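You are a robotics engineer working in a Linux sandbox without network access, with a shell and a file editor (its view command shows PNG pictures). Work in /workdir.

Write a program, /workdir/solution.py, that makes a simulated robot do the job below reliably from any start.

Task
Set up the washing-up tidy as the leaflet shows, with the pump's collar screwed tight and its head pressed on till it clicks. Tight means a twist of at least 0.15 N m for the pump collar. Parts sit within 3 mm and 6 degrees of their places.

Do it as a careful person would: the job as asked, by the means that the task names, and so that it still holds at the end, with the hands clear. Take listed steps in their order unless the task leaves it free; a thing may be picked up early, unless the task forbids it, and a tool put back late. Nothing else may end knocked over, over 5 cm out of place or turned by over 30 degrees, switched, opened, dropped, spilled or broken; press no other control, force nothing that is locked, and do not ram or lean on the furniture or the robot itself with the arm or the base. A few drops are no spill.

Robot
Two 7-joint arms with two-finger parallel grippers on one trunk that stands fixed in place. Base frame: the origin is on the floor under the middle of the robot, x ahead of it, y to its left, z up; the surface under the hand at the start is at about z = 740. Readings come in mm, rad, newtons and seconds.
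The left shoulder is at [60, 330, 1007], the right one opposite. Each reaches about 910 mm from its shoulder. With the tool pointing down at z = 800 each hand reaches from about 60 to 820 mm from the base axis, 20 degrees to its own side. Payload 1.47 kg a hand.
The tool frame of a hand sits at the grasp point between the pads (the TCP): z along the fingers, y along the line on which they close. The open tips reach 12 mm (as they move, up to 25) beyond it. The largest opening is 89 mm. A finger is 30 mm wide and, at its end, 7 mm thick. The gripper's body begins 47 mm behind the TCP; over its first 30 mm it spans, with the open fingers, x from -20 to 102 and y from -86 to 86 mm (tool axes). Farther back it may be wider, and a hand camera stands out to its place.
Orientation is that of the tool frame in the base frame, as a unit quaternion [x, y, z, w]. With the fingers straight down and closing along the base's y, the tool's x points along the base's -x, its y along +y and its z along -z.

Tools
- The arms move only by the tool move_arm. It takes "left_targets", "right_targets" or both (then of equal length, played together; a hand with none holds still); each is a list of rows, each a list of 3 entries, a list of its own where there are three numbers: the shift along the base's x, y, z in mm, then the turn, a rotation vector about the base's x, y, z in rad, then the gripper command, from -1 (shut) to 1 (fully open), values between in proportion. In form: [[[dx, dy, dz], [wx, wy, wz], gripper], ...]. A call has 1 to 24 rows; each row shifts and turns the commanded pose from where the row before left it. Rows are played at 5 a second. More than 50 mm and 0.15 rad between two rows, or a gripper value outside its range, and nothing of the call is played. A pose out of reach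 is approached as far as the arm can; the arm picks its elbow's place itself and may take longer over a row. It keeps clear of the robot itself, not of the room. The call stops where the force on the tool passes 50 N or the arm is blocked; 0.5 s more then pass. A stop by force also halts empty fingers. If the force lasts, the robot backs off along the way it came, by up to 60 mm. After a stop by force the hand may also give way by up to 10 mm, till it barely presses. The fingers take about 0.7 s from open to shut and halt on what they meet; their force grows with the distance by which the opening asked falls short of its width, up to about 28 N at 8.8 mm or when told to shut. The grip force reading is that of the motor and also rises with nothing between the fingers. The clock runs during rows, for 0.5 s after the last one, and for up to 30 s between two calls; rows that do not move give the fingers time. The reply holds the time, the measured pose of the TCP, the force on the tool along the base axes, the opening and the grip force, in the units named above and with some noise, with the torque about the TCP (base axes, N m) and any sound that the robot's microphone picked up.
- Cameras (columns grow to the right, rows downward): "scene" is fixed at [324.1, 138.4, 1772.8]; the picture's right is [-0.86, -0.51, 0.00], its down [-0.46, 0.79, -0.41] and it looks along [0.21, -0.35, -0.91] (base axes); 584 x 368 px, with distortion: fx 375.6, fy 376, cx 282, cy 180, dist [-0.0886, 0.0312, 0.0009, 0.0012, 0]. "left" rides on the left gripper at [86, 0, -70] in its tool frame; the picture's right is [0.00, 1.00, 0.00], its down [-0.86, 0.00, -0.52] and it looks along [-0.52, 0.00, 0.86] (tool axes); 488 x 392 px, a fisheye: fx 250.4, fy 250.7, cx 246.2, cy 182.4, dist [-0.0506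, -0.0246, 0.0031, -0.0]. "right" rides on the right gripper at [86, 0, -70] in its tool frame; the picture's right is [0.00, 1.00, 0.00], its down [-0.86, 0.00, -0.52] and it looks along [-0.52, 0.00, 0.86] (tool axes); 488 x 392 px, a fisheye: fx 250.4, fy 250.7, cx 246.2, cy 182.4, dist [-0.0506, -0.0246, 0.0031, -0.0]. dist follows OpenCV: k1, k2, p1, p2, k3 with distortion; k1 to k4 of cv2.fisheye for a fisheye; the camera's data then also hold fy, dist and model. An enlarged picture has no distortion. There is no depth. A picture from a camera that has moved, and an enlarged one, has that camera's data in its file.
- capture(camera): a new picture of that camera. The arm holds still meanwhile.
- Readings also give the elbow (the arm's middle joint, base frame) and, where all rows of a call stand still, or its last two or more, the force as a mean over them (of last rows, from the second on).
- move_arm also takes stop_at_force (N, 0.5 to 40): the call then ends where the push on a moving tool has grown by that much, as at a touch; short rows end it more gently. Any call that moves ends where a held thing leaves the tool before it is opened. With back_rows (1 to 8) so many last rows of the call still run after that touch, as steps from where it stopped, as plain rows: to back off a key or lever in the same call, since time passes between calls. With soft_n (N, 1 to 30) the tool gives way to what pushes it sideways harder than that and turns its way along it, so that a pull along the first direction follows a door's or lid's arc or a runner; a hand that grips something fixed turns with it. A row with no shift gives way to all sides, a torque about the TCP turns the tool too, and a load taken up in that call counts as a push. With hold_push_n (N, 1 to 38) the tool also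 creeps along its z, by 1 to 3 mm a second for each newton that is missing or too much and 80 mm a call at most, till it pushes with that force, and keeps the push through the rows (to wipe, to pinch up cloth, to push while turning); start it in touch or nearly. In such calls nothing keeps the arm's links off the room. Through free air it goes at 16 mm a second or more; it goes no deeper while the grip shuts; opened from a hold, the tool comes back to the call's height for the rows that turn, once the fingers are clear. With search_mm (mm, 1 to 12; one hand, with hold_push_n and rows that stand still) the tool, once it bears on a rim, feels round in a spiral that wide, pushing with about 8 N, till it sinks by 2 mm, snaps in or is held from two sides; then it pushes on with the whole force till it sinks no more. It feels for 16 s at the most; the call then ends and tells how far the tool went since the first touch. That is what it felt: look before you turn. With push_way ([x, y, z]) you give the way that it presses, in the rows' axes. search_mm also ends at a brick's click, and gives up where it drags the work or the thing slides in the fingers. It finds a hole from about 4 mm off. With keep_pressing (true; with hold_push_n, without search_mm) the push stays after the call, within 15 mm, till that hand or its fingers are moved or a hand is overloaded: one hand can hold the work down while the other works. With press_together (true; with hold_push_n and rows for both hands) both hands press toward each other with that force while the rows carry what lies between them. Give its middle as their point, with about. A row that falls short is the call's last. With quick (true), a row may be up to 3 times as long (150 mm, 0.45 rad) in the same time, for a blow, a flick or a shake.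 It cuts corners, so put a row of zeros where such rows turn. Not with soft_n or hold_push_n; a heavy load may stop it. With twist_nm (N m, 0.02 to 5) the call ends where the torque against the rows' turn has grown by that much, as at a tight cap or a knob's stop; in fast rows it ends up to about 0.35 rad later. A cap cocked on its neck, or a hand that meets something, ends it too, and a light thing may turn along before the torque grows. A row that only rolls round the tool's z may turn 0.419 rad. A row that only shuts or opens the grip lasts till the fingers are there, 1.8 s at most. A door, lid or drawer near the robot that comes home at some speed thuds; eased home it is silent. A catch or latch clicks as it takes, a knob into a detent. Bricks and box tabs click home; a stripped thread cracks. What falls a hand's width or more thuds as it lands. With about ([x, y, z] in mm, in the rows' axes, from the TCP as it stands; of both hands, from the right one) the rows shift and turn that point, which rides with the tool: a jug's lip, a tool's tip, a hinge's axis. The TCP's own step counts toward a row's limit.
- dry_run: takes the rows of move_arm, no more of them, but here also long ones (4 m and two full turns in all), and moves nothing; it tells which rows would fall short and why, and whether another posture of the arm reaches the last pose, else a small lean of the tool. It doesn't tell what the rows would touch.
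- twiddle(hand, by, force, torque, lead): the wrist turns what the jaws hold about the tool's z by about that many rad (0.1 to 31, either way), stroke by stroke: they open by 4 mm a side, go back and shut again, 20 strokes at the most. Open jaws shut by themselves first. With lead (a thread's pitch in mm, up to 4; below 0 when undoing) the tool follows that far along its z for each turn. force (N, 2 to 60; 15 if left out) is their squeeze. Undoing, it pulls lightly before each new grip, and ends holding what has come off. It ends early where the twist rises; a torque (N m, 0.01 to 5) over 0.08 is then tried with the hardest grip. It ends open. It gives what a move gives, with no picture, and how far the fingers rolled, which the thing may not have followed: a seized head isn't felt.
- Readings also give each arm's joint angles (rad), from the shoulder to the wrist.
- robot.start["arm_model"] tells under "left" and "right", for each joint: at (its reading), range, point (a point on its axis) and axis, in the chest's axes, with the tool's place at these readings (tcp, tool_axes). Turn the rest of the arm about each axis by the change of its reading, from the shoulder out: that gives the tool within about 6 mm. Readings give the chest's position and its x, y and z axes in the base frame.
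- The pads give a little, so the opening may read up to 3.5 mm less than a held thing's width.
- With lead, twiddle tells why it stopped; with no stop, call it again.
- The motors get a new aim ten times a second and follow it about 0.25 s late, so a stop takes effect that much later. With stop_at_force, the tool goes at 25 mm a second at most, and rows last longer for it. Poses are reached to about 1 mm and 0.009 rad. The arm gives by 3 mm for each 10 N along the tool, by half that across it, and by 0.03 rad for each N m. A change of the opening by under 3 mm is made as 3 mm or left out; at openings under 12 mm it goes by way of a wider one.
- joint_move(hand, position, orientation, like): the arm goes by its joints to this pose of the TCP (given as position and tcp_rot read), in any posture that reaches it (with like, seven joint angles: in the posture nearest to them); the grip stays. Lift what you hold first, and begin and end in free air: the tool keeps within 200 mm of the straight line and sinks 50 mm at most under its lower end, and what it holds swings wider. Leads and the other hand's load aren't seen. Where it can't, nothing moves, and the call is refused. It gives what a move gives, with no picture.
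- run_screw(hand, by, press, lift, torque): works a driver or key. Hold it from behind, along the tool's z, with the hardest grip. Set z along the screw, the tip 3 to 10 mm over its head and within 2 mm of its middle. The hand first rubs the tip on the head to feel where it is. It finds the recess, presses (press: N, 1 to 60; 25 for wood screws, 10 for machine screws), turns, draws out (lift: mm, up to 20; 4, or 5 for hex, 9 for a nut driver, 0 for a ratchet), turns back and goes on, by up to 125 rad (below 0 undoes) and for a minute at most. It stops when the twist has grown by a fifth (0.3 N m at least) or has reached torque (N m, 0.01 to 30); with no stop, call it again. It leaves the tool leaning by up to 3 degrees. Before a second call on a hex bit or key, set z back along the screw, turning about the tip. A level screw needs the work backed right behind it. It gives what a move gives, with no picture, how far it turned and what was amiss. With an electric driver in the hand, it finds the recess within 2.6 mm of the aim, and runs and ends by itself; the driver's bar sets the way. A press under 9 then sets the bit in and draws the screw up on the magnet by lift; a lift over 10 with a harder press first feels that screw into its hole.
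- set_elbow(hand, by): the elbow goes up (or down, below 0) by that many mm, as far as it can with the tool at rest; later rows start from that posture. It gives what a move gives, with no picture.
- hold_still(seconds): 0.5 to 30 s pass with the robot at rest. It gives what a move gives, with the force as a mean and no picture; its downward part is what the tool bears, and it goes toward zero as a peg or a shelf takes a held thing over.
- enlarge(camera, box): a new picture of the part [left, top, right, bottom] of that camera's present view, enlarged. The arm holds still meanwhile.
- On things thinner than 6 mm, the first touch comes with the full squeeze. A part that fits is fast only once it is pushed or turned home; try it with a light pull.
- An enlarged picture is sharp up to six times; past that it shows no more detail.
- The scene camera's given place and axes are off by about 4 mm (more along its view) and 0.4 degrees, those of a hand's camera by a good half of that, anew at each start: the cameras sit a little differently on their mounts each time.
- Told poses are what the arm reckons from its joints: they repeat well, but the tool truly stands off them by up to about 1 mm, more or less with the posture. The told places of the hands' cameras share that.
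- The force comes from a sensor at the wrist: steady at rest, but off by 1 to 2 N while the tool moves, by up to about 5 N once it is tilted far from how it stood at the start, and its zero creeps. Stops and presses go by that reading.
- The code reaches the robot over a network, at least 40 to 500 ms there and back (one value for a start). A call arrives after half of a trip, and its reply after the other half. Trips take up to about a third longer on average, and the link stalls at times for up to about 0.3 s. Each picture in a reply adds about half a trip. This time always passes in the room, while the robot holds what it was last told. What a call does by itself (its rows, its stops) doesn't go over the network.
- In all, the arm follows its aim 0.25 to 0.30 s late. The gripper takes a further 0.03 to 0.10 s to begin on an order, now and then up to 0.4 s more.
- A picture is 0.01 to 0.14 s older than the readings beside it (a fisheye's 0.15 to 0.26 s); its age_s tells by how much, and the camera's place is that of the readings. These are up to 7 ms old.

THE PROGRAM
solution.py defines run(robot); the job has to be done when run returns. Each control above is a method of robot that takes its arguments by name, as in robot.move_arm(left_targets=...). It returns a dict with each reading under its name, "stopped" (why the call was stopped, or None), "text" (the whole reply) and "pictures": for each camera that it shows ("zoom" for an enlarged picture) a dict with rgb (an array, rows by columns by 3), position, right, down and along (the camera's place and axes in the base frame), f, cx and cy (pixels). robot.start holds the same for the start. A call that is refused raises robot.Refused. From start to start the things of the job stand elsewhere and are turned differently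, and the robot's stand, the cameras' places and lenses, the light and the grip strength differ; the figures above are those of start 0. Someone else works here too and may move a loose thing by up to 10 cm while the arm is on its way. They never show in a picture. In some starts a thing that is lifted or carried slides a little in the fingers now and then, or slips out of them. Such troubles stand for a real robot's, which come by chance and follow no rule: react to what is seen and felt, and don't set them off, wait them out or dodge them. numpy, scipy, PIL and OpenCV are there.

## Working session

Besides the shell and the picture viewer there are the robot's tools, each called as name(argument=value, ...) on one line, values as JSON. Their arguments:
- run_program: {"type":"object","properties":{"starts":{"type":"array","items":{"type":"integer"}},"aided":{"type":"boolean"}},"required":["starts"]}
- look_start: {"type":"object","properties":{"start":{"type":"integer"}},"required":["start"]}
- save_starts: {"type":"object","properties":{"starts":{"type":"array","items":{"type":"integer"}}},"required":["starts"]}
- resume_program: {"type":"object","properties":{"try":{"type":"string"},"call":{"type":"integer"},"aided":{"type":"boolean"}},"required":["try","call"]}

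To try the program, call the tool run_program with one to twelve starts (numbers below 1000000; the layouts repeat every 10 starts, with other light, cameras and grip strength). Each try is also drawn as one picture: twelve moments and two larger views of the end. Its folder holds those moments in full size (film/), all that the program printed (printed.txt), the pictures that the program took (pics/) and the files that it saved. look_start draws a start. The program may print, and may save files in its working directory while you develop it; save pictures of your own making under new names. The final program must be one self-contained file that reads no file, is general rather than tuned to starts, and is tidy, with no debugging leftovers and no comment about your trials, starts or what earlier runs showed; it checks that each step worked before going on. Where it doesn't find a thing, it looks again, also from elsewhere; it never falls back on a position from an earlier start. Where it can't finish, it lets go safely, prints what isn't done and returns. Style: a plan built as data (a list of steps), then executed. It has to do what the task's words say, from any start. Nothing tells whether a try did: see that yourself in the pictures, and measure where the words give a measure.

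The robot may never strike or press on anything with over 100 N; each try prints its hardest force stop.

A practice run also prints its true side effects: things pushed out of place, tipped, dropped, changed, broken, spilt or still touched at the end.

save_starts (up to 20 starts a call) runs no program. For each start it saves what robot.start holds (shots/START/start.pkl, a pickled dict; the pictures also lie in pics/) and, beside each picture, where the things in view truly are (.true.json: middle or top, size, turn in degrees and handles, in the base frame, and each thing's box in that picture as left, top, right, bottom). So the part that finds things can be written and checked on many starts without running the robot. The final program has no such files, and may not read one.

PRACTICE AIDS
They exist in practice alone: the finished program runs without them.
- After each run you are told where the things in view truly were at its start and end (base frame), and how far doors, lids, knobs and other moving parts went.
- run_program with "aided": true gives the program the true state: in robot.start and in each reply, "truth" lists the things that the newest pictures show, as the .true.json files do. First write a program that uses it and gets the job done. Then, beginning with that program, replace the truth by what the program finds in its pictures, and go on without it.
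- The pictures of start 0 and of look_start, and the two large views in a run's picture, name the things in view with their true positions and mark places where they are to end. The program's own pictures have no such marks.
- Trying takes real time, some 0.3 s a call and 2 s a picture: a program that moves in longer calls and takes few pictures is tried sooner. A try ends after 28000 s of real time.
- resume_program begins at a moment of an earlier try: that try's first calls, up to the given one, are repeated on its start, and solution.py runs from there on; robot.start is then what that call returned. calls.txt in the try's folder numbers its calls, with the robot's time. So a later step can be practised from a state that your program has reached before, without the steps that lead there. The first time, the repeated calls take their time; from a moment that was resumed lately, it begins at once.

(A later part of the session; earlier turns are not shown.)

```bash
cd /workdir; cat src/f_room.py
```

```text
# ---------------------------------------------------------------- keeping clear, and choosing paths and grips

FAR = 40.0                                  # gaps wider than this are all alike
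BERTH = 30.0                                # the gap that an arm on its way keeps where it can
BENCH_FRONT = 270.0                         # nothing stands nearer to the robot than this
HOVER = 9.0                                 # a part is lined up this high over the rim of its seat
FUNNEL = np.array([(0, 0, 20, 20), (0, 0, 55, 45), (0, 0, 130, 80)])    # balls that fill the space a hand needs over a part
LEAVE = 4.0                                 # a part may be let go this high over the board
DETOUR = 6.0                                # the cost of setting a part down to take it anew


class Room:
    """What an arm has to keep clear of: the bench, its walls, the things on it and the other arm."""

    def __init__(self, things, other_arm, floor, walls):
        self.floor, self.walls = floor, walls
        self.points = np.vstack([carry(thing.pose, thing.skin) for thing in things] + [np.zeros((1, 3))])
        self.top = self.points[:, 2].max()
        self.tree, self.coarse_tree = (cKDTree(self.points[::step], 32, False, balanced_tree=False) for step in (1, 6))
        self.other_arm = other_arm[other_arm[:, 3] > 5]
        self.other_tree = cKDTree(self.other_arm[:, :3])

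    def clearance(self, balls, enough=12):
        """The narrowest gap that each set of balls leaves; small balls that leave `enough` count as far from the things."""
        centres, radii = balls[..., :3], balls[..., 3]
        gaps = np.minimum(centres[..., 2] - np.where(centres[..., 0] > BENCH_FRONT, self.floor, TABLE) - radii, FAR)
        for radius in np.unique(radii[:1]):
            low = (radii == radius) & (centres[..., 2] < self.top + radius + FAR)
            tree, reach = (self.coarse_tree, FAR) if radius > 12 else (self.tree, enough)
            gaps[low] = np.minimum(gaps[low], tree.query(centres[low], eps=0.05, distance_upper_bound=radius + reach)[0] - radius)
        big = radii > 5
        to_walls = np.minimum(self.walls[0] - centres[big][:, 0], centres[big][:, 1] - self.walls[1]) - radii[big]
        gaps[big] = np.minimum(gaps[big], np.minimum(to_walls, self.to_other_arm(balls[big]) - 15))
        return gaps.min(axis=-1)

    def to_other_arm(self, balls):
        apart, nearest = self.other_tree.query(balls[..., :3])
        return apart - self.other_arm[nearest, 3] - balls[..., 3]

    def in_sight(self, eyes, points):
        """For each eye, the share of the points that it sees."""
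        rays = eyes[:, None] - points
        steps = points[:, None] + unit(rays)[:, :, None] * np.arange(10, 200, 6)[:, None]
        blocked = (self.tree.query(steps, distance_upper_bound=4)[0] < 4).any(axis=2)
        return 1 - (blocked | [screened(eye, points, self.other_arm) for eye in eyes]).mean(axis=1)

    def rise(self, thing, pose):
        """How far the thing has to be lifted to come free of its neighbours."""
        heights = np.arange(25, 150, 10)
        gaps = self.clearance(moved_balls(shifted(pose, np.outer(heights, Z)), thing.balls))
        return heights[np.argmax(np.minimum(gaps, 8) - heights / 40)]


def strides(a, b):
    """How far apart postures are, in steps of about 2 cm of the arm's sweep."""
    return np.abs(a - b) @ [36, 36, 24, 24, 14, 14, 7]


def waypoints(arm, ends, count):
    """Postures through which a route may lead: drawn back from its ends, or strewn between them and the parked one."""
    seeds = ends.repeat(count, axis=0)
    tools = backed(arm.tools(seeds), CHANCE.uniform(-10, 80, len(seeds)))
    drawn, valid = arm.solve(shifted(tools, CHANCE.normal(60 * Z, (25, 25, 40), (len(seeds), 3))), seeds)
    strewn = CHANCE.dirichlet((0.6, 0.6, 0.6), 4 * count) @ [*ends, np.append(PARKED[:6], ends[:, 6].mean())]
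    strewn = np.clip(strewn + CHANCE.normal(0, (0.2, 0.25, 0, 0.2, 0.3, 0.25, 0.3), strewn.shape), LOWEST, HIGHEST)
    return np.vstack([drawn[valid], strewn[strain(strewn) < 4]])


def find_route(arm, room, goal, count=14):
    """Postures that lead the arm to `goal` through free air, or None; more waypoints are drawn where a few don't do."""
    ends = np.array([arm.joints, goal])
    end_gaps = room.clearance(arm.balls(ends), BERTH)

    def crowding(postures):
        """For each posture, the cost of passing there; near the ends it need not be much freer than they are."""
        gaps, far = room.clearance(arm.balls(postures), BERTH), strides(postures[:, None], ends)
        wanted, least = (np.minimum((end_gaps + gain * far).min(axis=1), most) for gain, most in ((4, BERTH), (0.8, 14)))
        return np.where(gaps < np.maximum(least - 3, min(1, end_gaps[0] - 1)), np.inf, np.maximum(wanted - gaps, 0) ** 2 / 100)

    if crowding(np.linspace(*ends, int(strides(*ends)) + 3)).sum() < 1:
        return [goal]
    stops = waypoints(arm, ends, count)
    stops = np.vstack([ends, stops[crowding(stops) < 0.3]])
    lengths, tight = strides(stops[:, None], stops), np.maximum(BERTH - room.clearance(arm.balls(stops), BERTH), 0)
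    costs, walked, route = 1 + lengths / 60 * (1 + (tight[:, None] + tight) / 4), set(), None
    for _ in range(5 * count):
        before, path = dijkstra(costs, indices=1, return_predecessors=True)[1], [0]
        while path[-1] != 1 and before[0] >= 0:
            path.append(before[path[-1]])
        legs = [leg for leg in itertools.pairwise(path) if leg not in walked]
        for a, b in legs:
            costs[a, b] = costs[b, a] = costs[a, b] + crowding(np.linspace(stops[a], stops[b], int(lengths[a, b]) + 3)).sum()
        walked.update(legs)
        total = sum(costs[leg] for leg in itertools.pairwise(path))
        if 0 < total < (route[0] if route else np.inf):
            route = total, list(stops[path[1:]])
        if not legs:
            break
    return route[1] if route else find_route(arm, room, goal, 3 * count) if count < 40 and end_gaps[1] > 1 else None


def short_legs(arm, start, end, bow=6.0):
    """Postures from `start` on to `end`, between which no part of the arm or its load goes farther than `bow` off a straight line."""
    first, middle, last = arm.balls(np.linspace(start, end, 3))[..., :3]
    return np.linspace(start, end, int(np.sqrt(length(middle - (first + last) / 2).max() / bow)) + 2)[1:]


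def over_bench(tools, widths):
    """Which of these tool poses point down or level, and keep the hand off the bench."""
    able = tools[:, 2, 2] < 0.1
    for width in np.unique(widths):
        which, balls = able & (widths == width), hand_balls(round(width))
        able[which] = (tools[which, 2, :3] @ balls[:, :3].T - balls[:, 3]).min(axis=1) + tools[which, 2, 3] > TABLE + 1
    return able


def rate_grips(arm, room, poses, grips, rise):
    """The cost of reaching in to each grip at each pose and of rising from there; inf where it can't be done."""
    tools = poses @ grips['tool']
    costs, able = np.full(len(tools), np.inf), over_bench(tools, grips['width'])
    for width in np.unique(grips['width'][able]):
        wide, shut, live = hand_balls(gap_for(width)), hand_balls(round(width)), able & (grips['width'] == width)
        at, away, above = tools[live], withdrawn(tools[live], grips['stand_off'][live]), shifted(tools[live], rise * Z)
        joints, valid = arm.solve(at)
        ends = [arm.solve(end, joints) for end in (away, above)]
        for end_joints, end_valid in ends:
            valid &= end_valid & (np.abs(end_joints - joints).max(axis=1) < 0.9)
        gaps = np.where(valid, FAR, -FAR)
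        sweeps = [(wide, at), (shut, at), (wide, (2 * at + away) / 3), (wide, (at + 2 * away) / 3), (wide, away),
                  (shut, (2 * at + above) / 3), (shut, (at + 2 * above) / 3), (shut, above)]
        for balls, stations in sweeps:
            free = gaps > 0.8
            gaps[free] = np.minimum(gaps[free], room.clearance(moved_balls(stations[free], balls)))
        for posture in (joints, ends[0][0]) if (gaps > 0.8).any() else ():
            free = gaps > 0.8
            gaps[free] = np.minimum(gaps[free], room.clearance(arm.limb_balls(posture[free])))
        awkward = np.max([strain(posture) for posture in (joints, ends[0][0], ends[1][0])], axis=0)
        lean = angle_between(at[:, :3, 2], -Z) / (35 * DEG)
        costs[live] = np.where(gaps > 0.8, lean ** 2 + awkward + (np.maximum(7 - gaps, 0) / 3.5) ** 2, np.inf)
    return costs


def best_turns(arm, room, poses, sides, grips, rise):
    """For each pose and grip: the least cost over a thing's equal sides, and the pose, so turned, that has it."""
    variants = np.broadcast_to(np.array(poses)[:, None, None] @ spins(sides), (len(poses), len(grips), sides, 4, 4))
    each = np.broadcast_to(grips[None, :, None], variants.shape[:3])
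    costs = rate_grips(arm, room, variants.reshape(-1, 4, 4), each.ravel(), rise).reshape(variants.shape[:3])
    return costs.min(axis=2), np.take_along_axis(variants, costs.argmin(axis=2)[..., None, None, None], axis=2)[:, :, 0]


def rate_pose(pose, sides, rise, arm, room, grips):
    """For each grip: the cost of taking or leaving a thing in a pose, and that pose, turned so that the grip suits."""
    (costs,), (poses,) = best_turns(arm, room, [pose], sides, grips, rise)
    return costs, poses


def rate_seating(seat, arm, room, grips):
    costs, ends = rate_pose(seat.pose, seat.part.sides, seat.depth + HOVER + 15, arm, room, grips)
    lean = angle_between(grips['tool'][:, :3, 2], -Z) / (35 * DEG)
    return costs + seat.from_above * lean ** 2 + seat.push * np.maximum(grips['flaw'] - 2, 0), ends


def stopovers(room, thing, board):
    """For each way of resting that is nearly as upright as the thing is now, or more so: poses just over free spots of the board."""
    spots = carry(board.pose, [(x, y, 10 + LEAVE) for x in range(-230, 231, 20) for y in range(-90, 91, 20)])
    taken = room.points[room.points[:, 2] > spots[0, 2], :2]
    freedom = np.minimum(cKDTree(taken).query(spots[:, :2])[0], 110) - length(spots - thing.middle) / 20
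    best = spots[np.argmax(freedom)]
    second = spots[np.argmax(np.where(length(spots - best) > 200, freedom, -np.inf))]
    for rest in [rest for rest in thing.rests if thing.pose[2, 2] - 0.75 < rest[2, 2] < thing.pose[2, 2] + 1.5] or thing.rests:
        turns = spins(8 if abs(rest[2, 2]) < 0.9 else max(8 // thing.sides, 1)) @ turned(0.3 * thing.stopovers * Z)
        yield np.concatenate([pose_of(spot) @ turns @ rest for spot in (best, second)])


@dataclass
class Move:
    """How to take a thing and where to put it."""
    cost: float = np.inf
    arm: Arm = None
    grip: np.void = None
    start: np.ndarray = None    # the thing's pose now, turned so that the grip suits
    end: np.ndarray = None
    kind: str = None            # 'seat', 'set down' or 'drag'


def ways_to_take(rooms, thing, grips, sides):
    """For each arm that can take the thing, or holds it: its room, its grips, their costs and the poses that suit them."""
    holder = next((arm for arm in rooms if arm.held is thing), None)
    if holder:
        grip = thing.grip(inv(holder.hold), holder.grip['width'], holder.grip['flaw'])
        yield holder, rooms[holder], grip, np.zeros(1), thing.pose[None]
        return
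    for arm, room in rooms.items():
        costs, starts = rate_pose(thing.pose, sides, room.rise(thing, thing.pose), arm, room, grips)
        elsewhere = length(arm.tool[:3, 3] - thing.middle) > thing.mesh.radius + 80
        costs = costs + grips['flaw'] + thing.doubt(grips) + 0.5 * elsewhere
        best = np.argsort(costs)[:np.isfinite(costs).sum()]
        if len(best):
            yield arm, room, grips[best], costs[best], starts[best]


def better_move(best, takes, rate, extra, kind):
    """The cheapest of `best` and the moves that begin with one of the takes and end as `rate` tells, at an extra cost."""
    for arm, room, grips, costs, starts in takes:
        for first in range(0, len(grips), 30):
            if extra + costs[first] < best.cost:
                ends = zip(*rate(arm, room, grips[first:first + 30]))
                moves = [Move(extra + costs[i] + more, arm, grips[i], starts[i], end, kind) for i, (more, end) in enumerate(ends, first)]
                best = min([best] + moves, key=attrgetter('cost'))
    return best


def onward_costs(rooms, seat, places):
    """For places with one way of resting: the cost of seating the part from there; a guess where that takes a further stopover."""
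    thing, onward, places = seat.part, 55 + 20 * (1 - places[:, 2, 2]), shifted(places, -(LEAVE + 1) * Z)
    grips = thing.grips[over_bench(places[0] @ thing.grips['tool'], thing.grips['width'])]
    grips = grips[np.argsort(grips['flaw'] + 3 * grips['tool'][:, 2, 2])[:max(400 // thing.sides, 24)]]
    for arm, room in rooms.items():
        costs = rate_seating(seat, arm, room, grips)[0] + grips['flaw']
        best = np.argsort(costs)[:24]
        onward = np.minimum(onward, (best_turns(arm, room, places, thing.sides, grips[best], 25)[0] + costs[best]).min(axis=1))
    return onward


def plan_move(rooms, seat, board, direct=True):
    """The best move of a part to its seat, if it may go there directly, or else to a stopover from where it gets there."""
    thing = seat.part
    takes = list(ways_to_take(rooms, thing, thing.grips, thing.sides))
    best = better_move(Move(), takes, partial(rate_seating, seat), 0, 'seat') if direct else Move()
    if takes and best.cost > DETOUR + 4:
        options = [option for places in stopovers(takes[0][1], thing, board) for option in zip(onward_costs(rooms, seat, places), places)]
        for onward, place in sorted(options, key=itemgetter(0)):
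            best = better_move(best, takes, partial(rate_pose, place, thing.sides, 25), DETOUR + onward, 'set down')
    return best


def rate_dragging(thing, shift, arm, room, grips):
    costs = [rate_grips(arm, room, shifted(thing.pose, share * shift), grips, 25) for share in (1 / 3, 2 / 3, 1)]
    return np.max(costs, axis=0), [shifted(thing.pose, shift)] * len(grips)


def touches(thing, count=1500):
    """Tool poses, drawn by chance, in which the shut finger tips rest on a thing's top; the nearer its middle, the better."""
    skin = carry(thing.pose, thing.skin)
    flaws = 0.6 * length(skin - skin.mean(axis=0)) - skin[:, 2]
    spots = CHANCE.choice(np.flatnonzero(flaws < flaws.min() + 10), count)
    leans, rolls = CHANCE.normal(0, 30 * DEG, (count, 3)) * (1, 1, 0), CHANCE.uniform(0, 2 * np.pi, (count, 1)) * Z
    tools = pose_of(skin[spots]) @ turned(leans) @ turned(rolls) @ turned(np.pi * X)
    tools = inv(thing.pose) @ tools @ pose_of(np.clip(10 * tools[:, 2, :3], -1, 1) * (14, 6, tip_length(0)))
    return np.concatenate([thing.grip(tool, 0, flaw) for tool, flaw in zip(tools, (flaws[spots] - flaws.min()) / 2)
                           if thing.gap_to(tool, 0) > -2.5])


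def plan_drag(rooms, thing):
    """The best way to draw a thing out of a tight spot, with the shut finger tips pressed on its top."""
    takes, room, best = list(ways_to_take(rooms, thing, touches(thing), 1)), next(iter(rooms.values())), Move()
    top = np.append(thing.middle[:2], carry(thing.pose, thing.feet)[:, 2].max())
    shifts = np.vstack([np.multiply(reach, fan(X, Z, 16)) for reach in (30, 60, 100)])
    crowding = sum(FAR - room.clearance(moved_balls(pose_of(top + shifts), ball[None])) for ball in FUNNEL) / 4
    for cost, shift in sorted(zip(crowding + length(shifts) / 40, shifts), key=itemgetter(0)):
        gaps = room.clearance(moved_balls(shifted(thing.pose, np.linspace(0, shift, 14) + 7 * Z), thing.balls))
        if gaps.min() > min(gaps[0], 2) - 1.5:
            best = better_move(best, takes, partial(rate_dragging, thing, shift), cost, 'drag')
    return best


def plan_view(arm, room, screens, points, unlike, distances, steepness):
    """Postures, the best first, from which the arm's camera sees the points well, from another side than the eyes in `unlike`."""
    middle = points.mean(axis=0)
    ways = np.array([rot(turn * Z) @ rot(-slope * DEG * Y) @ X for slope in (28, 42, 56, 70, 82) for turn in np.arange(16) * np.pi / 8])
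    eyes = np.vstack([middle + distance * ways for distance in distances])
    aims = unit(middle - eyes)
    level = unit(np.cross(aims, Z))
    cameras = pose_of(eyes, np.stack([level, np.cross(aims, level), aims], axis=2))[:, None] @ spins(8) @ turned(-10 * DEG * X)
    joints, valid = arm.solve(cameras.reshape(-1, 4, 4) @ inv(CAMERA))
    joints, eyes, valid = np.vstack([joints, arm.joints]), np.vstack([eyes, (arm.tool @ CAMERA)[:3, 3]]), np.append(valid, True)
    merits = 8 * (1 - screens.in_sight(eyes, points)) + length(eyes - middle) / 200 + (unit(eyes - middle)[:, 2] - steepness) ** 2 * 12
    thinness = np.linalg.inv(np.cov(points.T) + 4 * np.eye(3))
    face_on = np.sqrt((unit(eyes - middle) @ thinness * unit(eyes - middle)).sum(axis=1) / np.linalg.eigvalsh(thinness)[-1])
    merits += (np.maximum(0.45 - face_on, 0) / 0.15) ** 2
    for eye in unlike:
        merits += (np.maximum(60 * DEG - angle_between(eyes - middle, eye - middle), 0) / (22 * DEG)) ** 2
    seen = carry(inv(arm.tool @ CAMERA), points)
    valid[-1] = (angle_between(seen, unit((0, -0.3, 1))) < 30 * DEG).all()
    costs = np.append(merits[:-1].repeat(8) + 0.8, merits[-1]) + strain(joints) + np.abs(joints - arm.joints).max(axis=1) / 4
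    best = [i for i in np.argsort(np.where(valid, costs, np.inf))[:150] if valid[i]]
    balls = arm.balls(joints[best])
    costs = (costs[best] + (np.maximum(FAR - room.clearance(balls), 0) / 6) ** 2
             + (np.maximum(120 - room.to_other_arm(balls).min(axis=1), 0) / 40) ** 2)
    return [joints[best[i]] for i in np.argsort(costs)[:4] if costs[i] < 30]
```

```bash
cd /workdir; cat src/j_job.py
```

```text
# ---------------------------------------------------------------- handling the parts

TIGHT = 0.23        # the twist to which the collar is screwed, in N m
PITCH = 3.0         # of its thread


def come_near(rig, arm, at, grip):
    """Brings the hand, opened for a grip, to where it can slide in to the pose `at`."""
    rig.open_to(arm, gap_for(grip['width']))
    rig.travel(arm, withdrawn(at, grip['stand_off']), at)


def slide_in(rig, arm, at, grip):
    """Slides the open fingers in to the pose `at`, a little higher where they catch; tells whether they got there."""
    if not rig.slide(arm, withdrawn(at, grip['stand_off'] - 12), 5, stop_at_force=6):
        for goal in (at, shifted(at, 2.5 * Z)):
            if rig.slide(arm, goal, 4, stop_at_force=5):
                rig.slide(arm, shifted(arm.tool, 1.5 * Z))
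            if length((arm.tool - at)[:3, 3]) < 4.5:
                return True
    return False


def close_on(rig, arm, thing, at, grip):
    """Slides the fingers round a thing, shuts them and checks that they hold it."""
    there = slide_in(rig, arm, at, grip)
    if there:
        rig.open_to(arm, 0)
    log('   gripped', arm.opening, 'of', grip['width'], 'off', np.round(twist_between(at, arm.tool, np.zeros(3))[:3], 1), 'force', arm.force)  # dev
    if not there or abs(arm.opening - grip['width'] + 1) > 3.5:
        let_go(rig, arm, grip)
        thing.misses.append(grip)
        thing.lose()
        raise Setback(f'the fingers missed the {thing.name}')


def let_go(rig, arm, grip):
    rig.open_to(arm, gap_for(grip['width']))
    rig.slide(arm, withdrawn(arm.tool, grip['stand_off']), 5, stop_at_force=12)


def pick_up(rig, thing, move):
    """Takes a last look at a thing, lifts it and measures how it lies in the fingers; False if it is not as planned."""
    arm, grip, thing.pose = move.arm, move.grip, move.start
    come_near(rig, arm, move.start @ grip['tool'], grip)
    confirm(rig, thing, arm)
    change = twist_between(move.start, thing.pose, thing.mesh.middle)
    if length(change[:3]) > 5 or length(change[3:]) > 9 * DEG:
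        log('   changed', np.round(change, 2))  # dev
        return False
    close_on(rig, arm, thing, thing.pose @ grip['tool'], grip)
    rise = rig.room(arm, thing).rise(thing, thing.pose)
    arm.held, arm.hold, arm.grip, arm.source = thing, inv(arm.tool) @ thing.pose, grip, arm.tool
    if rig.slide(arm, shifted(arm.tool, rise * Z), 5, stop_at_force=12):
        release_at(rig, arm, arm.source)
        thing.lose()
        raise Setback(f'the {thing.name} does not come free')
    views = two_views(rig, landmarks(thing), corners(thing, 18), [thing], arm)
    if measure(rig, [guess_hold(rig, arm, views)], views):
        raise Setback(f'the {thing.name} is not seen in the fingers')
    return True


def lower(rig, arm, at, height):
    """Lowers the tool to `at`, gently from that height on, till its load bears; tells how far above `at` that was."""
    for above, step, force in ((height, 4, 6), (3, 3, 6), (-8, 1, 4)):
        if arm.tool[2, 3] > at[2, 3] + above and rig.slide(arm, shifted(at, above * Z), step, stop_at_force=force):
            break
    log('   bears at', np.round(twist_between(at, arm.tool, np.zeros(3)) * [1, 1, 1, 57.3, 57.3, 57.3], 1), 'force', arm.force)  # dev
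    return arm.tool[2, 3] - at[2, 3]


def release_at(rig, arm, at):
    lower(rig, arm, at, 10)
    let_go(rig, arm, arm.grip)


def set_down(rig, arm, at):
    """Carries the load to where the tool has the pose `at`, and leaves it there."""
    rig.travel(arm, shifted(at, rig.room(arm).rise(arm.held, at @ arm.hold) * Z), at)
    arm.held.stopovers += 1
    release_at(rig, arm, at)


def line_up(rig, arm, seat):
    """Holds the load just over its seat, lined up by sight; gives the tool's pose that seats it, or None if the load has swung."""
    for _ in range(4):
        views = seat_views(rig, seat, arm)
        unseen = measure(rig, [guess_hold(rig, arm, views), guess_upright(seat.base)], views)
        if seat.base in unseen:
            seat.base.lose()
        if unseen:
            raise Setback(f'the {unseen[0].name} is not seen where it should be')
        miss, at = seat.miss, seat.nearest @ inv(arm.hold)
        log('   miss', np.round(miss * [1, 1, 1, 57.3, 57.3, 57.3], 1))  # dev
        if length(miss[3:]) > 10 * DEG:
            rig.slide(arm, shifted(arm.tool, 25 * Z), 5, stop_at_force=12)
            return None
        rig.slide(arm, shifted(at, (seat.depth + HOVER) * Z), 5, stop_at_force=6)
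        if length(miss[:2]) < 3 and length(miss[3:]) < 3 * DEG:
            return at
    raise Setback(f'the {seat.part.name} does not stay in line')


def push_down(rig, arm, depth, most):
    """Presses straight down in small steps till a click, that depth or that many newtons; then eases off."""
    touch, unloaded, clicks = arm.tool, arm.force, rig.clicks
    for _ in range(14):
        sunk = touch[2, 3] - arm.tool[2, 3]
        if rig.clicks > clicks or sunk > depth or arm.force[2] - unloaded[2] > most:
            break
        rig.slide(arm, shifted(touch, -(sunk + 3) * Z), 1.5)
        log('   push', np.round((arm.tool - touch)[:3, 3], 1), arm.force - unloaded, rig.clicks)  # dev
    for _ in range(4):
        if arm.force[2] - unloaded[2] > 3:
            rig.slide(arm, shifted(arm.tool, (arm.force - unloaded) * (0.25, 0.25, 0.55)), 3)
            log('   ease', np.round((arm.tool - touch)[:3, 3], 1), arm.force - unloaded)  # dev


def sink_in(rig, arm, seat, at, asides):
    """Lowers the load into its seat and tells whether it went in.

    Where it catches on the rim, it is lowered again from where the hand has given way to, then from the spots aside.
    """
    for aside in [np.zeros(3), *asides]:
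        for _ in range(3):
            short = lower(rig, arm, shifted(at, aside), seat.depth + 2.5)
            if seat.push and short < seat.depth + 3:
                push_down(rig, arm, short + 2, seat.push)
            if arm.tool[2, 3] - at[2, 3] < seat.entered:
                return True
            aside = (arm.tool - at)[:3, 3] * (1, 1, 0)
        rig.slide(arm, shifted(at, aside + (seat.depth + 5) * Z), 5, stop_at_force=12)
    return False


def put_in(rig, seat, move):
    """Carries the load to its seat and lowers it in, lining it up anew where it stands on the rim; False if it has swung."""
    arm, hover = move.arm, (seat.depth + HOVER) * Z
    at = move.end @ inv(arm.hold)
    rig.travel(arm, shifted(at, hover + 15 * Z), at)
    for asides in ([], fan(1.4 * X, Z, 6), fan(2.6 * Y, Z, 9)):
        rig.slide(arm, shifted(at, hover), 5, stop_at_force=6)
        at = line_up(rig, arm, seat)
        if at is None:
            return False
        at = meddle(at, seat, len(asides))  # dev
        if sink_in(rig, arm, seat, at, asides):
            let_go(rig, arm, move.grip)
            return True
    raise Setback(f'the {seat.part.name} does not go in')


def drag(rig, thing, move):
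    """Presses the finger tips on a thing and draws it along."""
    arm, at = move.arm, move.start @ move.grip['tool']
    come_near(rig, arm, at, move.grip)
    confirm(rig, thing, arm)
    if thing.apart(thing.pose, move.start) < 2:
        rig.open_to(arm, 0)
        lower(rig, arm, at, 8)
        rig.slide(arm, shifted(arm.tool, (move.end - move.start)[:3, 3]), 3, hold_push_n=4, push_way=[0, 0, -1])
        rig.slide(arm, shifted(arm.tool, 25 * Z), 5, stop_at_force=12)
        thing.pose = move.end
        thing.lose()


def next_move(rig, seat, direct):
    part = seat.part
    rooms = {arm: rig.room(arm, part, parked=True) for arm in rig.arms}
    move = plan_move(rooms, seat, rig.things.board, direct)
    if move.kind is None and not any(arm.held for arm in rig.arms):
        move = plan_drag(rooms, part)
    if move.kind is None:
        raise NoWay(f'there is no way to move the {part.name}')
    log('  move', part.name, describe(move))  # dev
    return move


def deliver(rig, seat, direct):
    """Takes the part that is held to its seat or to a stopover, and tells whether it sits after that."""
    for _ in range(3):
        move = next_move(rig, seat, direct)
        if move.kind == 'set down':
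            set_down(rig, move.arm, move.end @ inv(move.arm.hold))
            return False
        if put_in(rig, seat, move):
            return inspect(rig, seat, move.arm)
    raise Setback(f'the {seat.part.name} keeps sliding in the fingers')


def advance(rig, seat, direct=True):
    """Makes one move with a part, and tells whether it sits after that."""
    need(rig, seat.part)
    move = next_move(rig, seat, direct)
    if move.kind == 'drag':
        drag(rig, seat.part, move)
        return False
    return pick_up(rig, seat.part, move) and deliver(rig, seat, direct)


def make_way(rig, part):
    """Lays the rail down on the board, if it still stands in its holder and may keep the hands from the part; tells whether it did."""
    rail, holder = rig.things.rail, rig.seats.rail_holder
    need(rig, rail)
    if part is rail or any(arm.held for arm in rig.arms) or not holder.holds:
        return False
    advance(rig, rig.seats.rail, direct=False)
    return True


def fit_part(rig, seat):
    """Brings a part to its seat, if need be by way of the board, and sees that it sits."""
    need(rig, seat.frame, seat.base, seat.part)
    if length(seat.miss[:3]) < 15 and inspect(rig, seat):
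        return
    if seat.part.riders:
        raise Setback(f'the {seat.part.name} is off its place, with other parts on it')
    seat.base.riders.discard(seat.part)
    for _ in range(6):
        try:
            if advance(rig, seat):
                return
        except NoWay:
            if not make_way(rig, seat.part):
                seat.part.lose()
                raise
    raise Setback(f'the {seat.part.name} does not get to its place')


def come_over(rig, seat, grips):
    """Brings a hand straight over a seated part; gives the arm, the grip and the pose to slide down to."""
    part = seat.part
    options = [(cost, arm, grip, pose) for arm in rig.arms for grip, cost, pose in
               zip(grips, *rate_pose(levelled(part.pose, part.mesh.middle), part.sides, 25, arm, rig.room(arm, part, parked=True), grips))]
    cost, arm, grip, pose = min(options, key=itemgetter(0))
    if cost == np.inf:
        raise Setback(f'no hand gets over the {part.name}')
    come_near(rig, arm, pose @ grip['tool'], grip)
    if not inspect(rig, seat, arm):
        raise Setback(f'the {part.name} has come off')
    return arm, grip, part.turned_like(levelled(part.pose, carry(grip['tool'], 15 * Z)), pose) @ grip['tool']


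def top_grips(thing):
    return thing.grips[(thing.grips['flaw'] == 0) & (thing.grips['tool'][:, 2, 2] < -0.999)]


def screw_on(rig, seat):
    """Puts the collar on the flask's neck and turns it till the twist rises."""
    if seat.part not in seat.base.riders or seat.part.pose is None or seat.base.pose is None:
        fit_part(rig, seat)
    arm, grip, at = come_over(rig, seat, top_grips(seat.part))
    close_on(rig, arm, seat.part, at, grip)
    stopped = rig.call('twiddle', hand=arm.hand, by=22, force=20, torque=TIGHT, lead=PITCH)
    seat.part.pose = shifted(seat.part.pose, (arm.tool[2, 3] - at[2, 3]) * Z)
    let_go(rig, arm, grip)
    if not inspect(rig, seat, arm) or 'torque' not in (stopped or '') or seat.miss[2] < -3:
        raise Setback(f'the {seat.part.name} is not tight yet')
    seat.part.pose = seat.nearest


def press_on(rig, seat):
    """Puts the head on the pump's stem; unless it has clicked by then, the finger tips press it home."""
    clicks = rig.clicks
    fit_part(rig, seat)
    if rig.clicks == clicks or seat.miss[2] < -3:
        top = pose_of(seat.part.top + tip_length(0) * Z, UPSIDE_DOWN)
        arm, _, at = come_over(rig, seat, np.concatenate([seat.part.grip(spin @ top, 0) for spin in spins(ROUND)]))
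        rig.open_to(arm, 0)
        lower(rig, arm, at, 6)
        push_down(rig, arm, seat.loose + 4, 36)
        rig.slide(arm, shifted(at, 25 * Z))
        if not inspect(rig, seat, arm) or seat.miss[2] < -3:
            raise Setback(f'the {seat.part.name} is not home yet')


def straighten(rig, seat):
    """Grips a seated part that is turned or leans, and sets it straight as it stands."""
    arm, grip, at = come_over(rig, seat, top_grips(seat.part))
    if seat.askew.any():
        close_on(rig, arm, seat.part, at, grip)
        turn, foot = seat.askew, seat.part.pose[:3, 3]
        rig.slide(arm, twisted(arm.tool, turn, foot), 3)
        seat.part.pose = twisted(seat.part.pose, turn, foot)
        let_go(rig, arm, grip)
        inspect(rig, seat, arm)


def set_true(rig, seat):
    """Sees that a part sits, and sits straight."""
    need(rig, seat.frame, seat.base, seat.part)
    if not seat.holds:
        fit_part(rig, seat)
    for _ in range(4):
        if seat.askew.any():
            straighten(rig, seat)
    if seat.askew.any():
        raise Setback(f'the {seat.part.name} does not stay straight')


def look_all_over(rig, *seats):
    """Looks at the finished tidy, and sees to any part that no longer sits."""
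    tray = rig.things.tray
    need(rig, tray, *(seat.part for seat in seats))
    points = np.vstack([landmarks(seat.part)[::6] for seat in seats])
    views = two_views(rig, points, np.vstack([corners(thing, 5) for thing in tray.stack]), tray.stack)
    unseen = measure(rig, [Guess(thing, thing.pose, LEVEL) for thing in [seat.part for seat in reversed(seats)] + [tray]], views)
    for seat in seats:  # dev
        log('   final', seat.part.name, np.round(seat.miss * [1, 1, 1, 57.3, 57.3, 57.3], 1), seat.holds, seat.part in unseen)  # dev
    for seat in seats:
        if seat.part in unseen:
            inspect(rig, seat)
        set_true(rig, seat)


def draw_back(rig):
    for arm in rig.arms:
        rig.park(arm)


def clear_hands(rig):
    """Puts back what is held, or at least down, and draws the hands away from the bench."""
    for arm in sorted(rig.arms, key=lambda arm: arm.held is not None):
        thing = arm.held
        with suppress(Setback):
            if arm.tool[2, 3] < TALLEST + 40:
                rise = rig.room(arm).rise(thing, arm.tool @ arm.hold) if thing else 50
                rig.slide(arm, shifted(arm.tool, rise * Z), 5, stop_at_force=8)
            if thing:
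                set_down(rig, arm, arm.source)
        with suppress(Setback):
            if arm.held:
                release_at(rig, arm, shifted(arm.tool, (TABLE - carry(arm.tool @ arm.hold, thing.feet)[:, 2].min()) * Z))
            rig.park(arm)
        if thing:
            thing.lose()


# ---------------------------------------------------------------- the plan

TRIES = 8


@dataclass
class Step:
    title: str
    action: callable
    seats: tuple = ()


def make_plan(seats):
    return [Step('find the tray and the parts', survey),
            Step('set the sponge cradle into the middle pocket', fit_part, (seats.cradle,)),
            Step('set the brush dish into the round pocket', fit_part, (seats.dish,)),
            Step('stand the brush in its dish', fit_part, (seats.brush,)),
            Step('stand the flask in the square pocket', fit_part, (seats.flask,)),
            Step('hang the pump barrel in the flask', fit_part, (seats.barrel,)),
            Step('screw the collar on tight', screw_on, (seats.collar,)),
            Step('press the pump head on till it clicks', press_on, (seats.head,)),
            Step('point the spout at the cradle', set_true, (seats.head,)),
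            Step('stand the cloth rail in its holes', fit_part, (seats.rail,)),
            Step('set the cloth rail upright', set_true, (seats.rail,)),
            Step('check that all still sits', look_all_over, (seats.cradle, seats.dish, seats.brush, seats.flask, seats.head, seats.rail)),
            Step('draw the hands back', draw_back)]


def perform(rig, step):
    """Carries out a step, beginning it anew after a setback of any kind; tells whether it was done."""
    for _ in range(TRIES):
        try:
            step.action(rig, *step.seats)
            return True
        except Exception as setback:
            if not isinstance(setback, Setback): log('>>> CRASH', traceback.format_exc())  # dev
            print(f'{step.title}: {setback}')
            clear_hands(rig)
    return False


def run(robot):
    robot = Counted(robot)  # dev
    rig = Rig(robot)
    rig = maybe_resumed(rig)  # dev
    plan = make_plan(rig.seats)
    for done, step in enumerate(plan):
        if skip_step(rig, done, step): continue  # dev
        if not perform(rig, step):
            print('Not done:', '; '.join(step.title for step in plan[done:]))
            verdict(rig)  # dev
            return
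    print('The washing-up tidy is set up.')
    verdict(rig)  # dev
```

```bash
cd /workdir; cat src/g_rig.py; cat src/b_body.py
```

```text
# ---------------------------------------------------------------- moving and looking

UNSEEN = TABLE + 235                # till the bench has been looked over, things are taken to stand this high
WALLS = np.array([420, -595])       # the bench's back and side wall, from the tray's middle


class Setback(Exception):
    """Something didn't go as meant; the step is taken up anew."""


class Refusal(Setback):
    """The robot refused a call."""


class NoWay(Setback):
    """No hand can get at a part, or bring it on."""


class Rig:
    """The robot with its arms, and what is known of the things on the bench."""

    def __init__(self, robot):
        self.robot, self.things = robot, make_things()
        self.seats = make_seats(self.things)
        self.arms = [Arm(hand, robot.start) for hand in ('left', 'right')]
        self.floor = UNSEEN     # the hands stay above this
        self.settled = True
        self.clicks = 0         # how many have been heard

    def forget(self):
        """Drops all that has been found out about the things and the cameras."""
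        self.floor = UNSEEN
        for thing in vars(self.things).values():
            thing.pose = thing.last = None
        for arm in self.arms:
            arm.mount = np.eye(4)

    @contextmanager
    def keeping_above(self, floor):
        former, self.floor = self.floor, floor
        try:
            yield
        finally:
            self.floor = former

    def other(self, arm):
        return self.arms[arm is self.arms[0]]

    def placed(self, *but):
        """The things whose poses are known, but for these."""
        return [thing for thing in vars(self.things).values() if thing.pose is not None and thing not in but]

    def seats_of(self, thing):
        """Those seats and holders of a thing whose places are known."""
        return [seat for seat in vars(self.seats).values() if seat.part is thing and {seat.base, seat.frame} <= set(self.placed())]

    def homes(self, thing):
        """For each of them, the poses in which it may be there."""
        return [seat.likely_poses for seat in self.seats_of(thing)]

    def room(self, arm, *but, parked=False):
        """The arm's surroundings without its load and the things named, if need be with the other arm taken as parked."""
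        other = self.other(arm)
        balls = other.balls((PARKED if parked else other.joints)[None])[0]
        return Room(self.placed(arm.held, *but), balls, self.floor, self.walls(arm))

    def walls(self, arm):
        """Where the walls are; till the tray shows that, the arm goes no farther out than it has to."""
        if self.things.tray.pose is not None:
            return WALLS + self.things.tray.pose[:2, 3]
        limbs = arm.limb_balls(arm.joints[None])[0]
        return 950, min(-520, (limbs[:, 1] - limbs[:, 3]).min() - FAR)

    def call(self, control, **arguments):
        """Runs a control that gives readings, and tells why it was stopped, if it was."""
        try:
            reply = getattr(self.robot, control)(**arguments)
        except self.robot.Refused as refusal:
            log('   refused', control, refusal)  # dev
            raise Refusal(f'{control} was refused: {refusal}') from refusal
        watch_reply(self, control, arguments, reply)  # dev
        self.settled = control == 'hold_still'
        self.clicks += any(word in reply['text'].partition('heard:')[2] for word in ('snap', 'click'))
        for arm in self.arms:
            arm.read(reply)
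        for arm in self.arms:
            if arm.held and arm.opening < 2:
                thing, arm.held = arm.held, None
                thing.lose()
                raise Setback(f'the {thing.name} slipped out of the fingers')
        return reply['stopped']

    def play(self, arm, rows, **options):
        """Plays (shift, turn) rows with the gripper as it is told to be."""
        rows = [[list(map(float, shift)), list(map(float, turn)), arm.order] for shift, turn in rows]
        for first in range(0, len(rows), 24):
            stopped = self.call('move_arm', **{f'{arm.hand}_targets': rows[first:first + 24]}, **options)
            if stopped:
                return stopped
        return None

    def slide(self, arm, target, step=20.0, **options):
        """Moves the tool along a straight line, by `step` mm a row."""
        twist = twist_between(arm.tool, target, np.zeros(3))
        count = int(max(length(twist[:3]) / step, length(twist[3:]) / 0.08)) + 1
        return self.play(arm, [(twist[:3] / count, twist[3:] / count)] * count, **options)

    def open_to(self, arm, opening):
        arm.held, arm.order = None, float(np.clip(opening / 44 - 1, -1, 1))
        self.play(arm, [(np.zeros(3), np.zeros(3))])

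    def take_posture(self, arm, joints, tool=None, halvings=2):
        tool = arm.tools(joints[None])[0] if tool is None else tool
        try:
            stopped = self.call('joint_move', hand=arm.hand, position=tool[:3, 3].tolist(), like=joints.tolist(),
                                orientation=Rotation.from_matrix(tool[:3, :3]).as_quat().tolist())
        except Refusal:
            if not halvings:
                raise
            self.take_posture(arm, (arm.joints + joints) / 2, halvings=halvings - 1)
            return self.take_posture(arm, joints, tool, halvings - 1)
        if np.abs(arm.joints - joints).max() > 0.25: log('   posture', np.round(joints, 2), 'got', arm.joints)  # dev
        if stopped:
            raise Setback(f'the {arm.hand} arm was stopped on its way: {stopped}')

    def follow(self, arm, route, tool=None):
        """Goes through these postures; with a load by short legs, which can't cut the curves of the planned way."""
        if arm.held:
            route = [joints for leg in itertools.pairwise([arm.joints, *route]) for joints in short_legs(arm, *leg)]
        for joints in route[:-1]:
            self.take_posture(arm, joints)
        self.take_posture(arm, route[-1], tool)

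    def park(self, arm):
        if np.abs(arm.joints - PARKED)[:6].max() > 0.1:
            route = find_route(arm, self.room(arm), np.append(PARKED[:6], np.clip(arm.joints[6], -2.5, 2.5)))
            if route is None:
                raise Setback(f'the {arm.hand} arm has no free way back')
            self.follow(arm, route)

    def travel(self, arm, tool, work):
        """Brings the tool through free air to a pose from which it can slide on to the pose `work`."""
        at_work, _ = arm.solve(work[None])
        (joints,), _ = arm.solve(tool[None], at_work)
        if self.room(arm).to_other_arm(arm.balls(np.vstack([at_work, np.linspace(arm.joints, joints, 12)]))).min() < 60:
            self.park(self.other(arm))
        route = find_route(arm, self.room(arm), joints)
        if route is None:
            self.park(self.other(arm))
            route = find_route(arm, self.room(arm), joints)
        if route is None:
            raise Setback(f'the {arm.hand} arm has no free way there')
        self.follow(arm, route, tool)

    def snap(self, arm, points):
        """An enlarged picture of these points from where the camera is, or None if it doesn't face them."""
        lens, local = arm.lens, carry(inv(arm.tool @ CAMERA), points)
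        angle = angle_between(local, Z)
        bent = angle * (1 + sum(k * angle ** (2 * i + 2) for i, k in enumerate(lens['dist'])))
        pixels = unit(local[:, :2]) * (lens['f'] * bent)[:, None] + (lens['cx'], lens['cy'])
        centre, half = (pixels.min(axis=0) + pixels.max(axis=0)) / 2, np.clip(np.ptp(pixels, axis=0).max() / 2, 30, 150)
        size = np.array(lens['rgb'].shape[1::-1])
        if (centre < 0).any() or (centre > size).any():
            return None
        centre = np.clip(centre, half + 1, size - half - 1)
        if not self.settled:
            self.call('hold_still', seconds=0.5)
        reply = self.robot.enlarge(camera=arm.hand, box=[int(v) for v in (*(centre - half), *(centre + half))])
        balls = np.vstack([each.balls(each.joints[None], loaded=False)[0] for each in self.arms])
        return View(reply['pictures']['zoom'], arm, balls)

    def watch(self, arm, points, unlike=(), but=(), distances=(270, 370, 470), steepness=0.72):
        """Brings the camera to where it sees the points well, and tells whether it got there."""
        room = self.room(arm)
        for joints in plan_view(arm, room, self.room(arm, *but), points, unlike, distances, steepness):
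            if np.array_equal(joints, arm.joints):
                return True
            route = find_route(arm, room, joints)
            if route:
                self.follow(arm, route)
                return True
        return False


# ---------------------------------------------------------------- the robot's body

TABLE = 740.0
CAMERA = pose_of((85.8, 0, -70.3), np.column_stack([Y, unit((-0.8559, 0, -0.5172)), unit((-0.5172, 0, 0.8559))]))
PARKED = np.array([0.0, -0.55, 0.0, 2.15, 0.0, 1.45, -2.5])
LOWEST = np.array([-1.7, -1.3, -0.9, 0.58, -2.2, -1.4, -2.88])     # joint ranges, with room to spare
HIGHEST = np.array([1.7, 1.7, 0.9, 2.8, 2.2, 2.4, 2.88])


def tip_length(opening):
    """How far the finger tips reach beyond the TCP."""
    return np.sqrt(55 ** 2 - (opening / 2 - 8.9) ** 2) - 30


def gap_for(width):
    """The opening with which the fingers go over a thing."""
    return min(round(width + 11), 88)


def withdrawn(tool, by):
    """The tool's pose drawn back from a grip: upward where the fingers point about down, else along them."""
    closing, fingers = tool[..., :3, 1], tool[..., :3, 2]
    way = np.where(fingers[..., 2:] < -np.cos(35 * DEG), unit(Z - closing * closing[..., 2:]), -fingers)
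    return shifted(tool, way * np.asarray(by)[..., None])


def ball_block(low, high, radius):
    """Balls (x, y, z, radius) that fill a box."""
    spans = [np.linspace(a + radius, b - radius, int(np.ceil((b - a) / (1.4 * radius) - 0.42))) if b - a > 2 * radius
             else [(a + b) / 2] for a, b in zip(low, high)]
    return np.array([(*centre, radius) for centre in itertools.product(*spans)])


def ball_row(start, end, radius):
    count = int(np.ceil(length(np.subtract(end, start)) / (0.8 * radius))) + 1
    return np.column_stack([np.linspace(start, end, count), np.full(count, radius)])


@lru_cache(None)
def hand_balls(opening):
    """Balls that cover a gripper with its camera, in the tool's frame."""
    pad, tip = opening / 2, tip_length(opening)
    knuckle = (0, np.interp(opening, (0, 44, 89), (38, 58, 73)), np.interp(opening, (0, 44, 89), (-39, -52, -68)))
    finger = np.vstack([ball_block((-16, pad, tip - 44), (16, pad + 6.5, tip), 3.25),
                        ball_block((-9, pad, tip - 52), (9, pad + 14, tip - 7), 7),
                        ball_row((0, pad + 14, tip - 56), knuckle, 16)])
    return np.vstack([finger, finger * [1, -1, 1, 1],
                      ball_block((-24, -56, -90), (24, 56, -45), 20), ball_block((-42, -56, -155), (42, 56, -70), 28),
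                      ball_block((68, -16, -101), (112, 16, -54), 16), ball_row((80, 0, -92), (37, 0, -120), 16),
                      ball_block((-61, -30, -128), (-29, 30, -72), 16), ball_row((0, 0, -150), (0, 0, -250), 50)])


class Arm:
    """One arm: its kinematics, its last readings and what it holds."""

    def __init__(self, hand, start):
        model = start['arm_model'][hand]
        chest = pose_of(start['chest position'], np.transpose(start['chest axes']))
        self.hand, self.lens = hand, start['pictures'][hand]
        self.zero = np.array(model['at'])
        self.pivots, self.axes = carry(chest, model['point']), unit(model['axis']) @ chest[:3, :3].T
        self.zero_tool = chest @ pose_of(model['tcp'], rot(rotvec_of(np.transpose(model['tool_axes']))))
        shoulder, _, upper, elbow, wrist = self.pivots[:5]
        forearm = self.axes[4] * (self.axes[4] @ (elbow - wrist))
        outward = self.axes * np.sign(shoulder[1])
        bulge = wrist + 80 * outward[5]
        self.limbs = {1: ball_row(shoulder - 60 * outward[1], upper, 75),
                      3: np.vstack([ball_row(elbow - 40 * outward[3], elbow + 60 * outward[3], 65),
                                    ball_row(wrist + forearm, wrist + 0.6 * forearm, 60)]),
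                      4: np.vstack([ball_row(wrist + 0.55 * forearm, bulge + 0.25 * forearm, 52),
                                    ball_row(bulge + 0.25 * forearm, bulge, 48)]),
                      5: np.vstack([ball_row(bulge, wrist - 25 * outward[5], 50), ball_row(wrist, backed(self.zero_tool, 250)[:3, 3], 52)])}
        self.mount = np.eye(4)      # where the camera truly sits, in the frame of its told pose
        self.white = None           # the bench's colour to this camera
        self.order = 1.0            # the gripper's standing command
        self.held = None            # the thing in the fingers
        self.hold = None            # its pose in the tool's frame
        self.grip = None            # the grip with which it was taken
        self.source = None          # the tool's pose when it was taken
        self.read(start)

    def read(self, reply):
        self.tool = pose_of(reply[f'{self.hand}_position'], Rotation.from_quat(reply[f'{self.hand}_tcp_rot']).as_matrix())
        self.joints = np.array(reply[f'{self.hand}_joint angles'])
        self.opening = reply[f'{self.hand}_opening']
        self.force = np.array(reply[f'{self.hand}_wrist_force'])
        if self.held:
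            self.held.pose = self.tool @ self.hold

    def links(self, joints):
        """For each row of joint angles, how each link has moved from the model's posture."""
        turns = rot(((joints - self.zero)[..., None] * self.axes).reshape(-1, 3)).reshape(-1, 7, 3, 3)
        links = pose_of(self.pivots - (turns @ self.pivots[..., None])[..., 0], turns)
        for i in range(1, 7):
            links[:, i] = links[:, i - 1] @ links[:, i]
        return links

    def tools(self, joints):
        return self.links(joints)[:, 6] @ self.zero_tool

    def solve(self, targets, seeds=None):
        """Joint angles with the elbow up for a stack of tool poses, and which of them are in reach."""
        joints = np.array(np.broadcast_to(PARKED if seeds is None else seeds, (len(targets), 7)))
        if seeds is None:
            joints[:, 0] = self.axes[0, 2] * heading(backed(targets, 250)[:, :3, 3] - self.pivots[0])
        for damping in np.geomspace(60, 3, 18 if seeds is None else 10):
            links = self.links(joints)
            tools = links[:, 6] @ self.zero_tool
            axes = (links[:, :6, :3, :3] @ self.axes[:6, :, None])[..., 0]
            pivots = (links[:, :6, :3, :3] @ self.pivots[:6, :, None])[..., 0] + links[:, :6, :3, 3]
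            effects = np.concatenate([np.cross(axes, tools[:, None, :3, 3] - pivots),
                                      200 * np.cross(axes, tools[:, None, :3, 2])], axis=2)
            misses = np.hstack([(targets - tools)[:, :3, 3], 200 * (targets - tools)[:, :3, 2]])
            pull = (damping * np.array([0, 0, 0.9, 0, 0.25, 0])) ** 2
            steps = np.linalg.solve(effects @ effects.swapaxes(1, 2) + np.diag(pull + damping ** 2),
                                    effects @ misses[..., None] - (pull * joints[:, :6])[..., None])[..., 0]
            steps /= np.maximum(np.abs(steps).max(axis=1, keepdims=True) / 0.5, 1)
            joints[:, :6] = np.clip(joints[:, :6] + steps, LOWEST[:6], HIGHEST[:6])
        left = inv(self.tools(joints)) @ targets
        joints[:, 6] += heading(left[:, :3, 0]) * np.sign(self.axes[6] @ self.zero_tool[:3, 2])
        if seeds is None:
            joints[:, 6] = wrapped(joints[:, 6])
        return joints, (length(left[:, :3, 3]) < 1.5) & (length(left[:, :2, 2]) < 0.01) & (np.abs(joints[:, 6]) < HIGHEST[6])

    def limb_balls(self, joints):
        links = self.links(joints)
        return np.concatenate([moved_balls(links[:, link], balls) for link, balls in self.limbs.items()], axis=1)

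    def balls(self, joints, loaded=True):
        """Balls that cover the arm, its hand and its load in each of these postures."""
        balls = hand_balls(round(self.opening))
        if self.held and loaded:
            balls = np.vstack([balls, moved_balls(self.hold, self.held.balls)])
        return np.concatenate([self.limb_balls(joints), moved_balls(self.tools(joints), balls)], axis=1)


def moved_balls(poses, balls):
    centres = carry(poses, balls[:, :3])
    return np.concatenate([centres, np.broadcast_to(balls[:, 3:], centres.shape[:-1] + (1,))], axis=-1)


def strain(joints):
    """How awkward postures are: a swung elbow, a stretched or folded arm, a wrist bent back, a joint near its end."""
    _, _, swing, elbow, twist, wrist, roll = np.where(np.arange(7) == 5, joints, np.abs(joints)).T
    excesses = [swing / 0.45, twist / 1.6, (1.0 - elbow) / 0.4, (elbow - 2.45) / 0.25,
                (0.45 - wrist) / 0.4, (wrist - 2.0) / 0.3, (roll - 2.55) / 0.35]
    return sum(np.maximum(excess, 0) ** 2 for excess in excesses)
```

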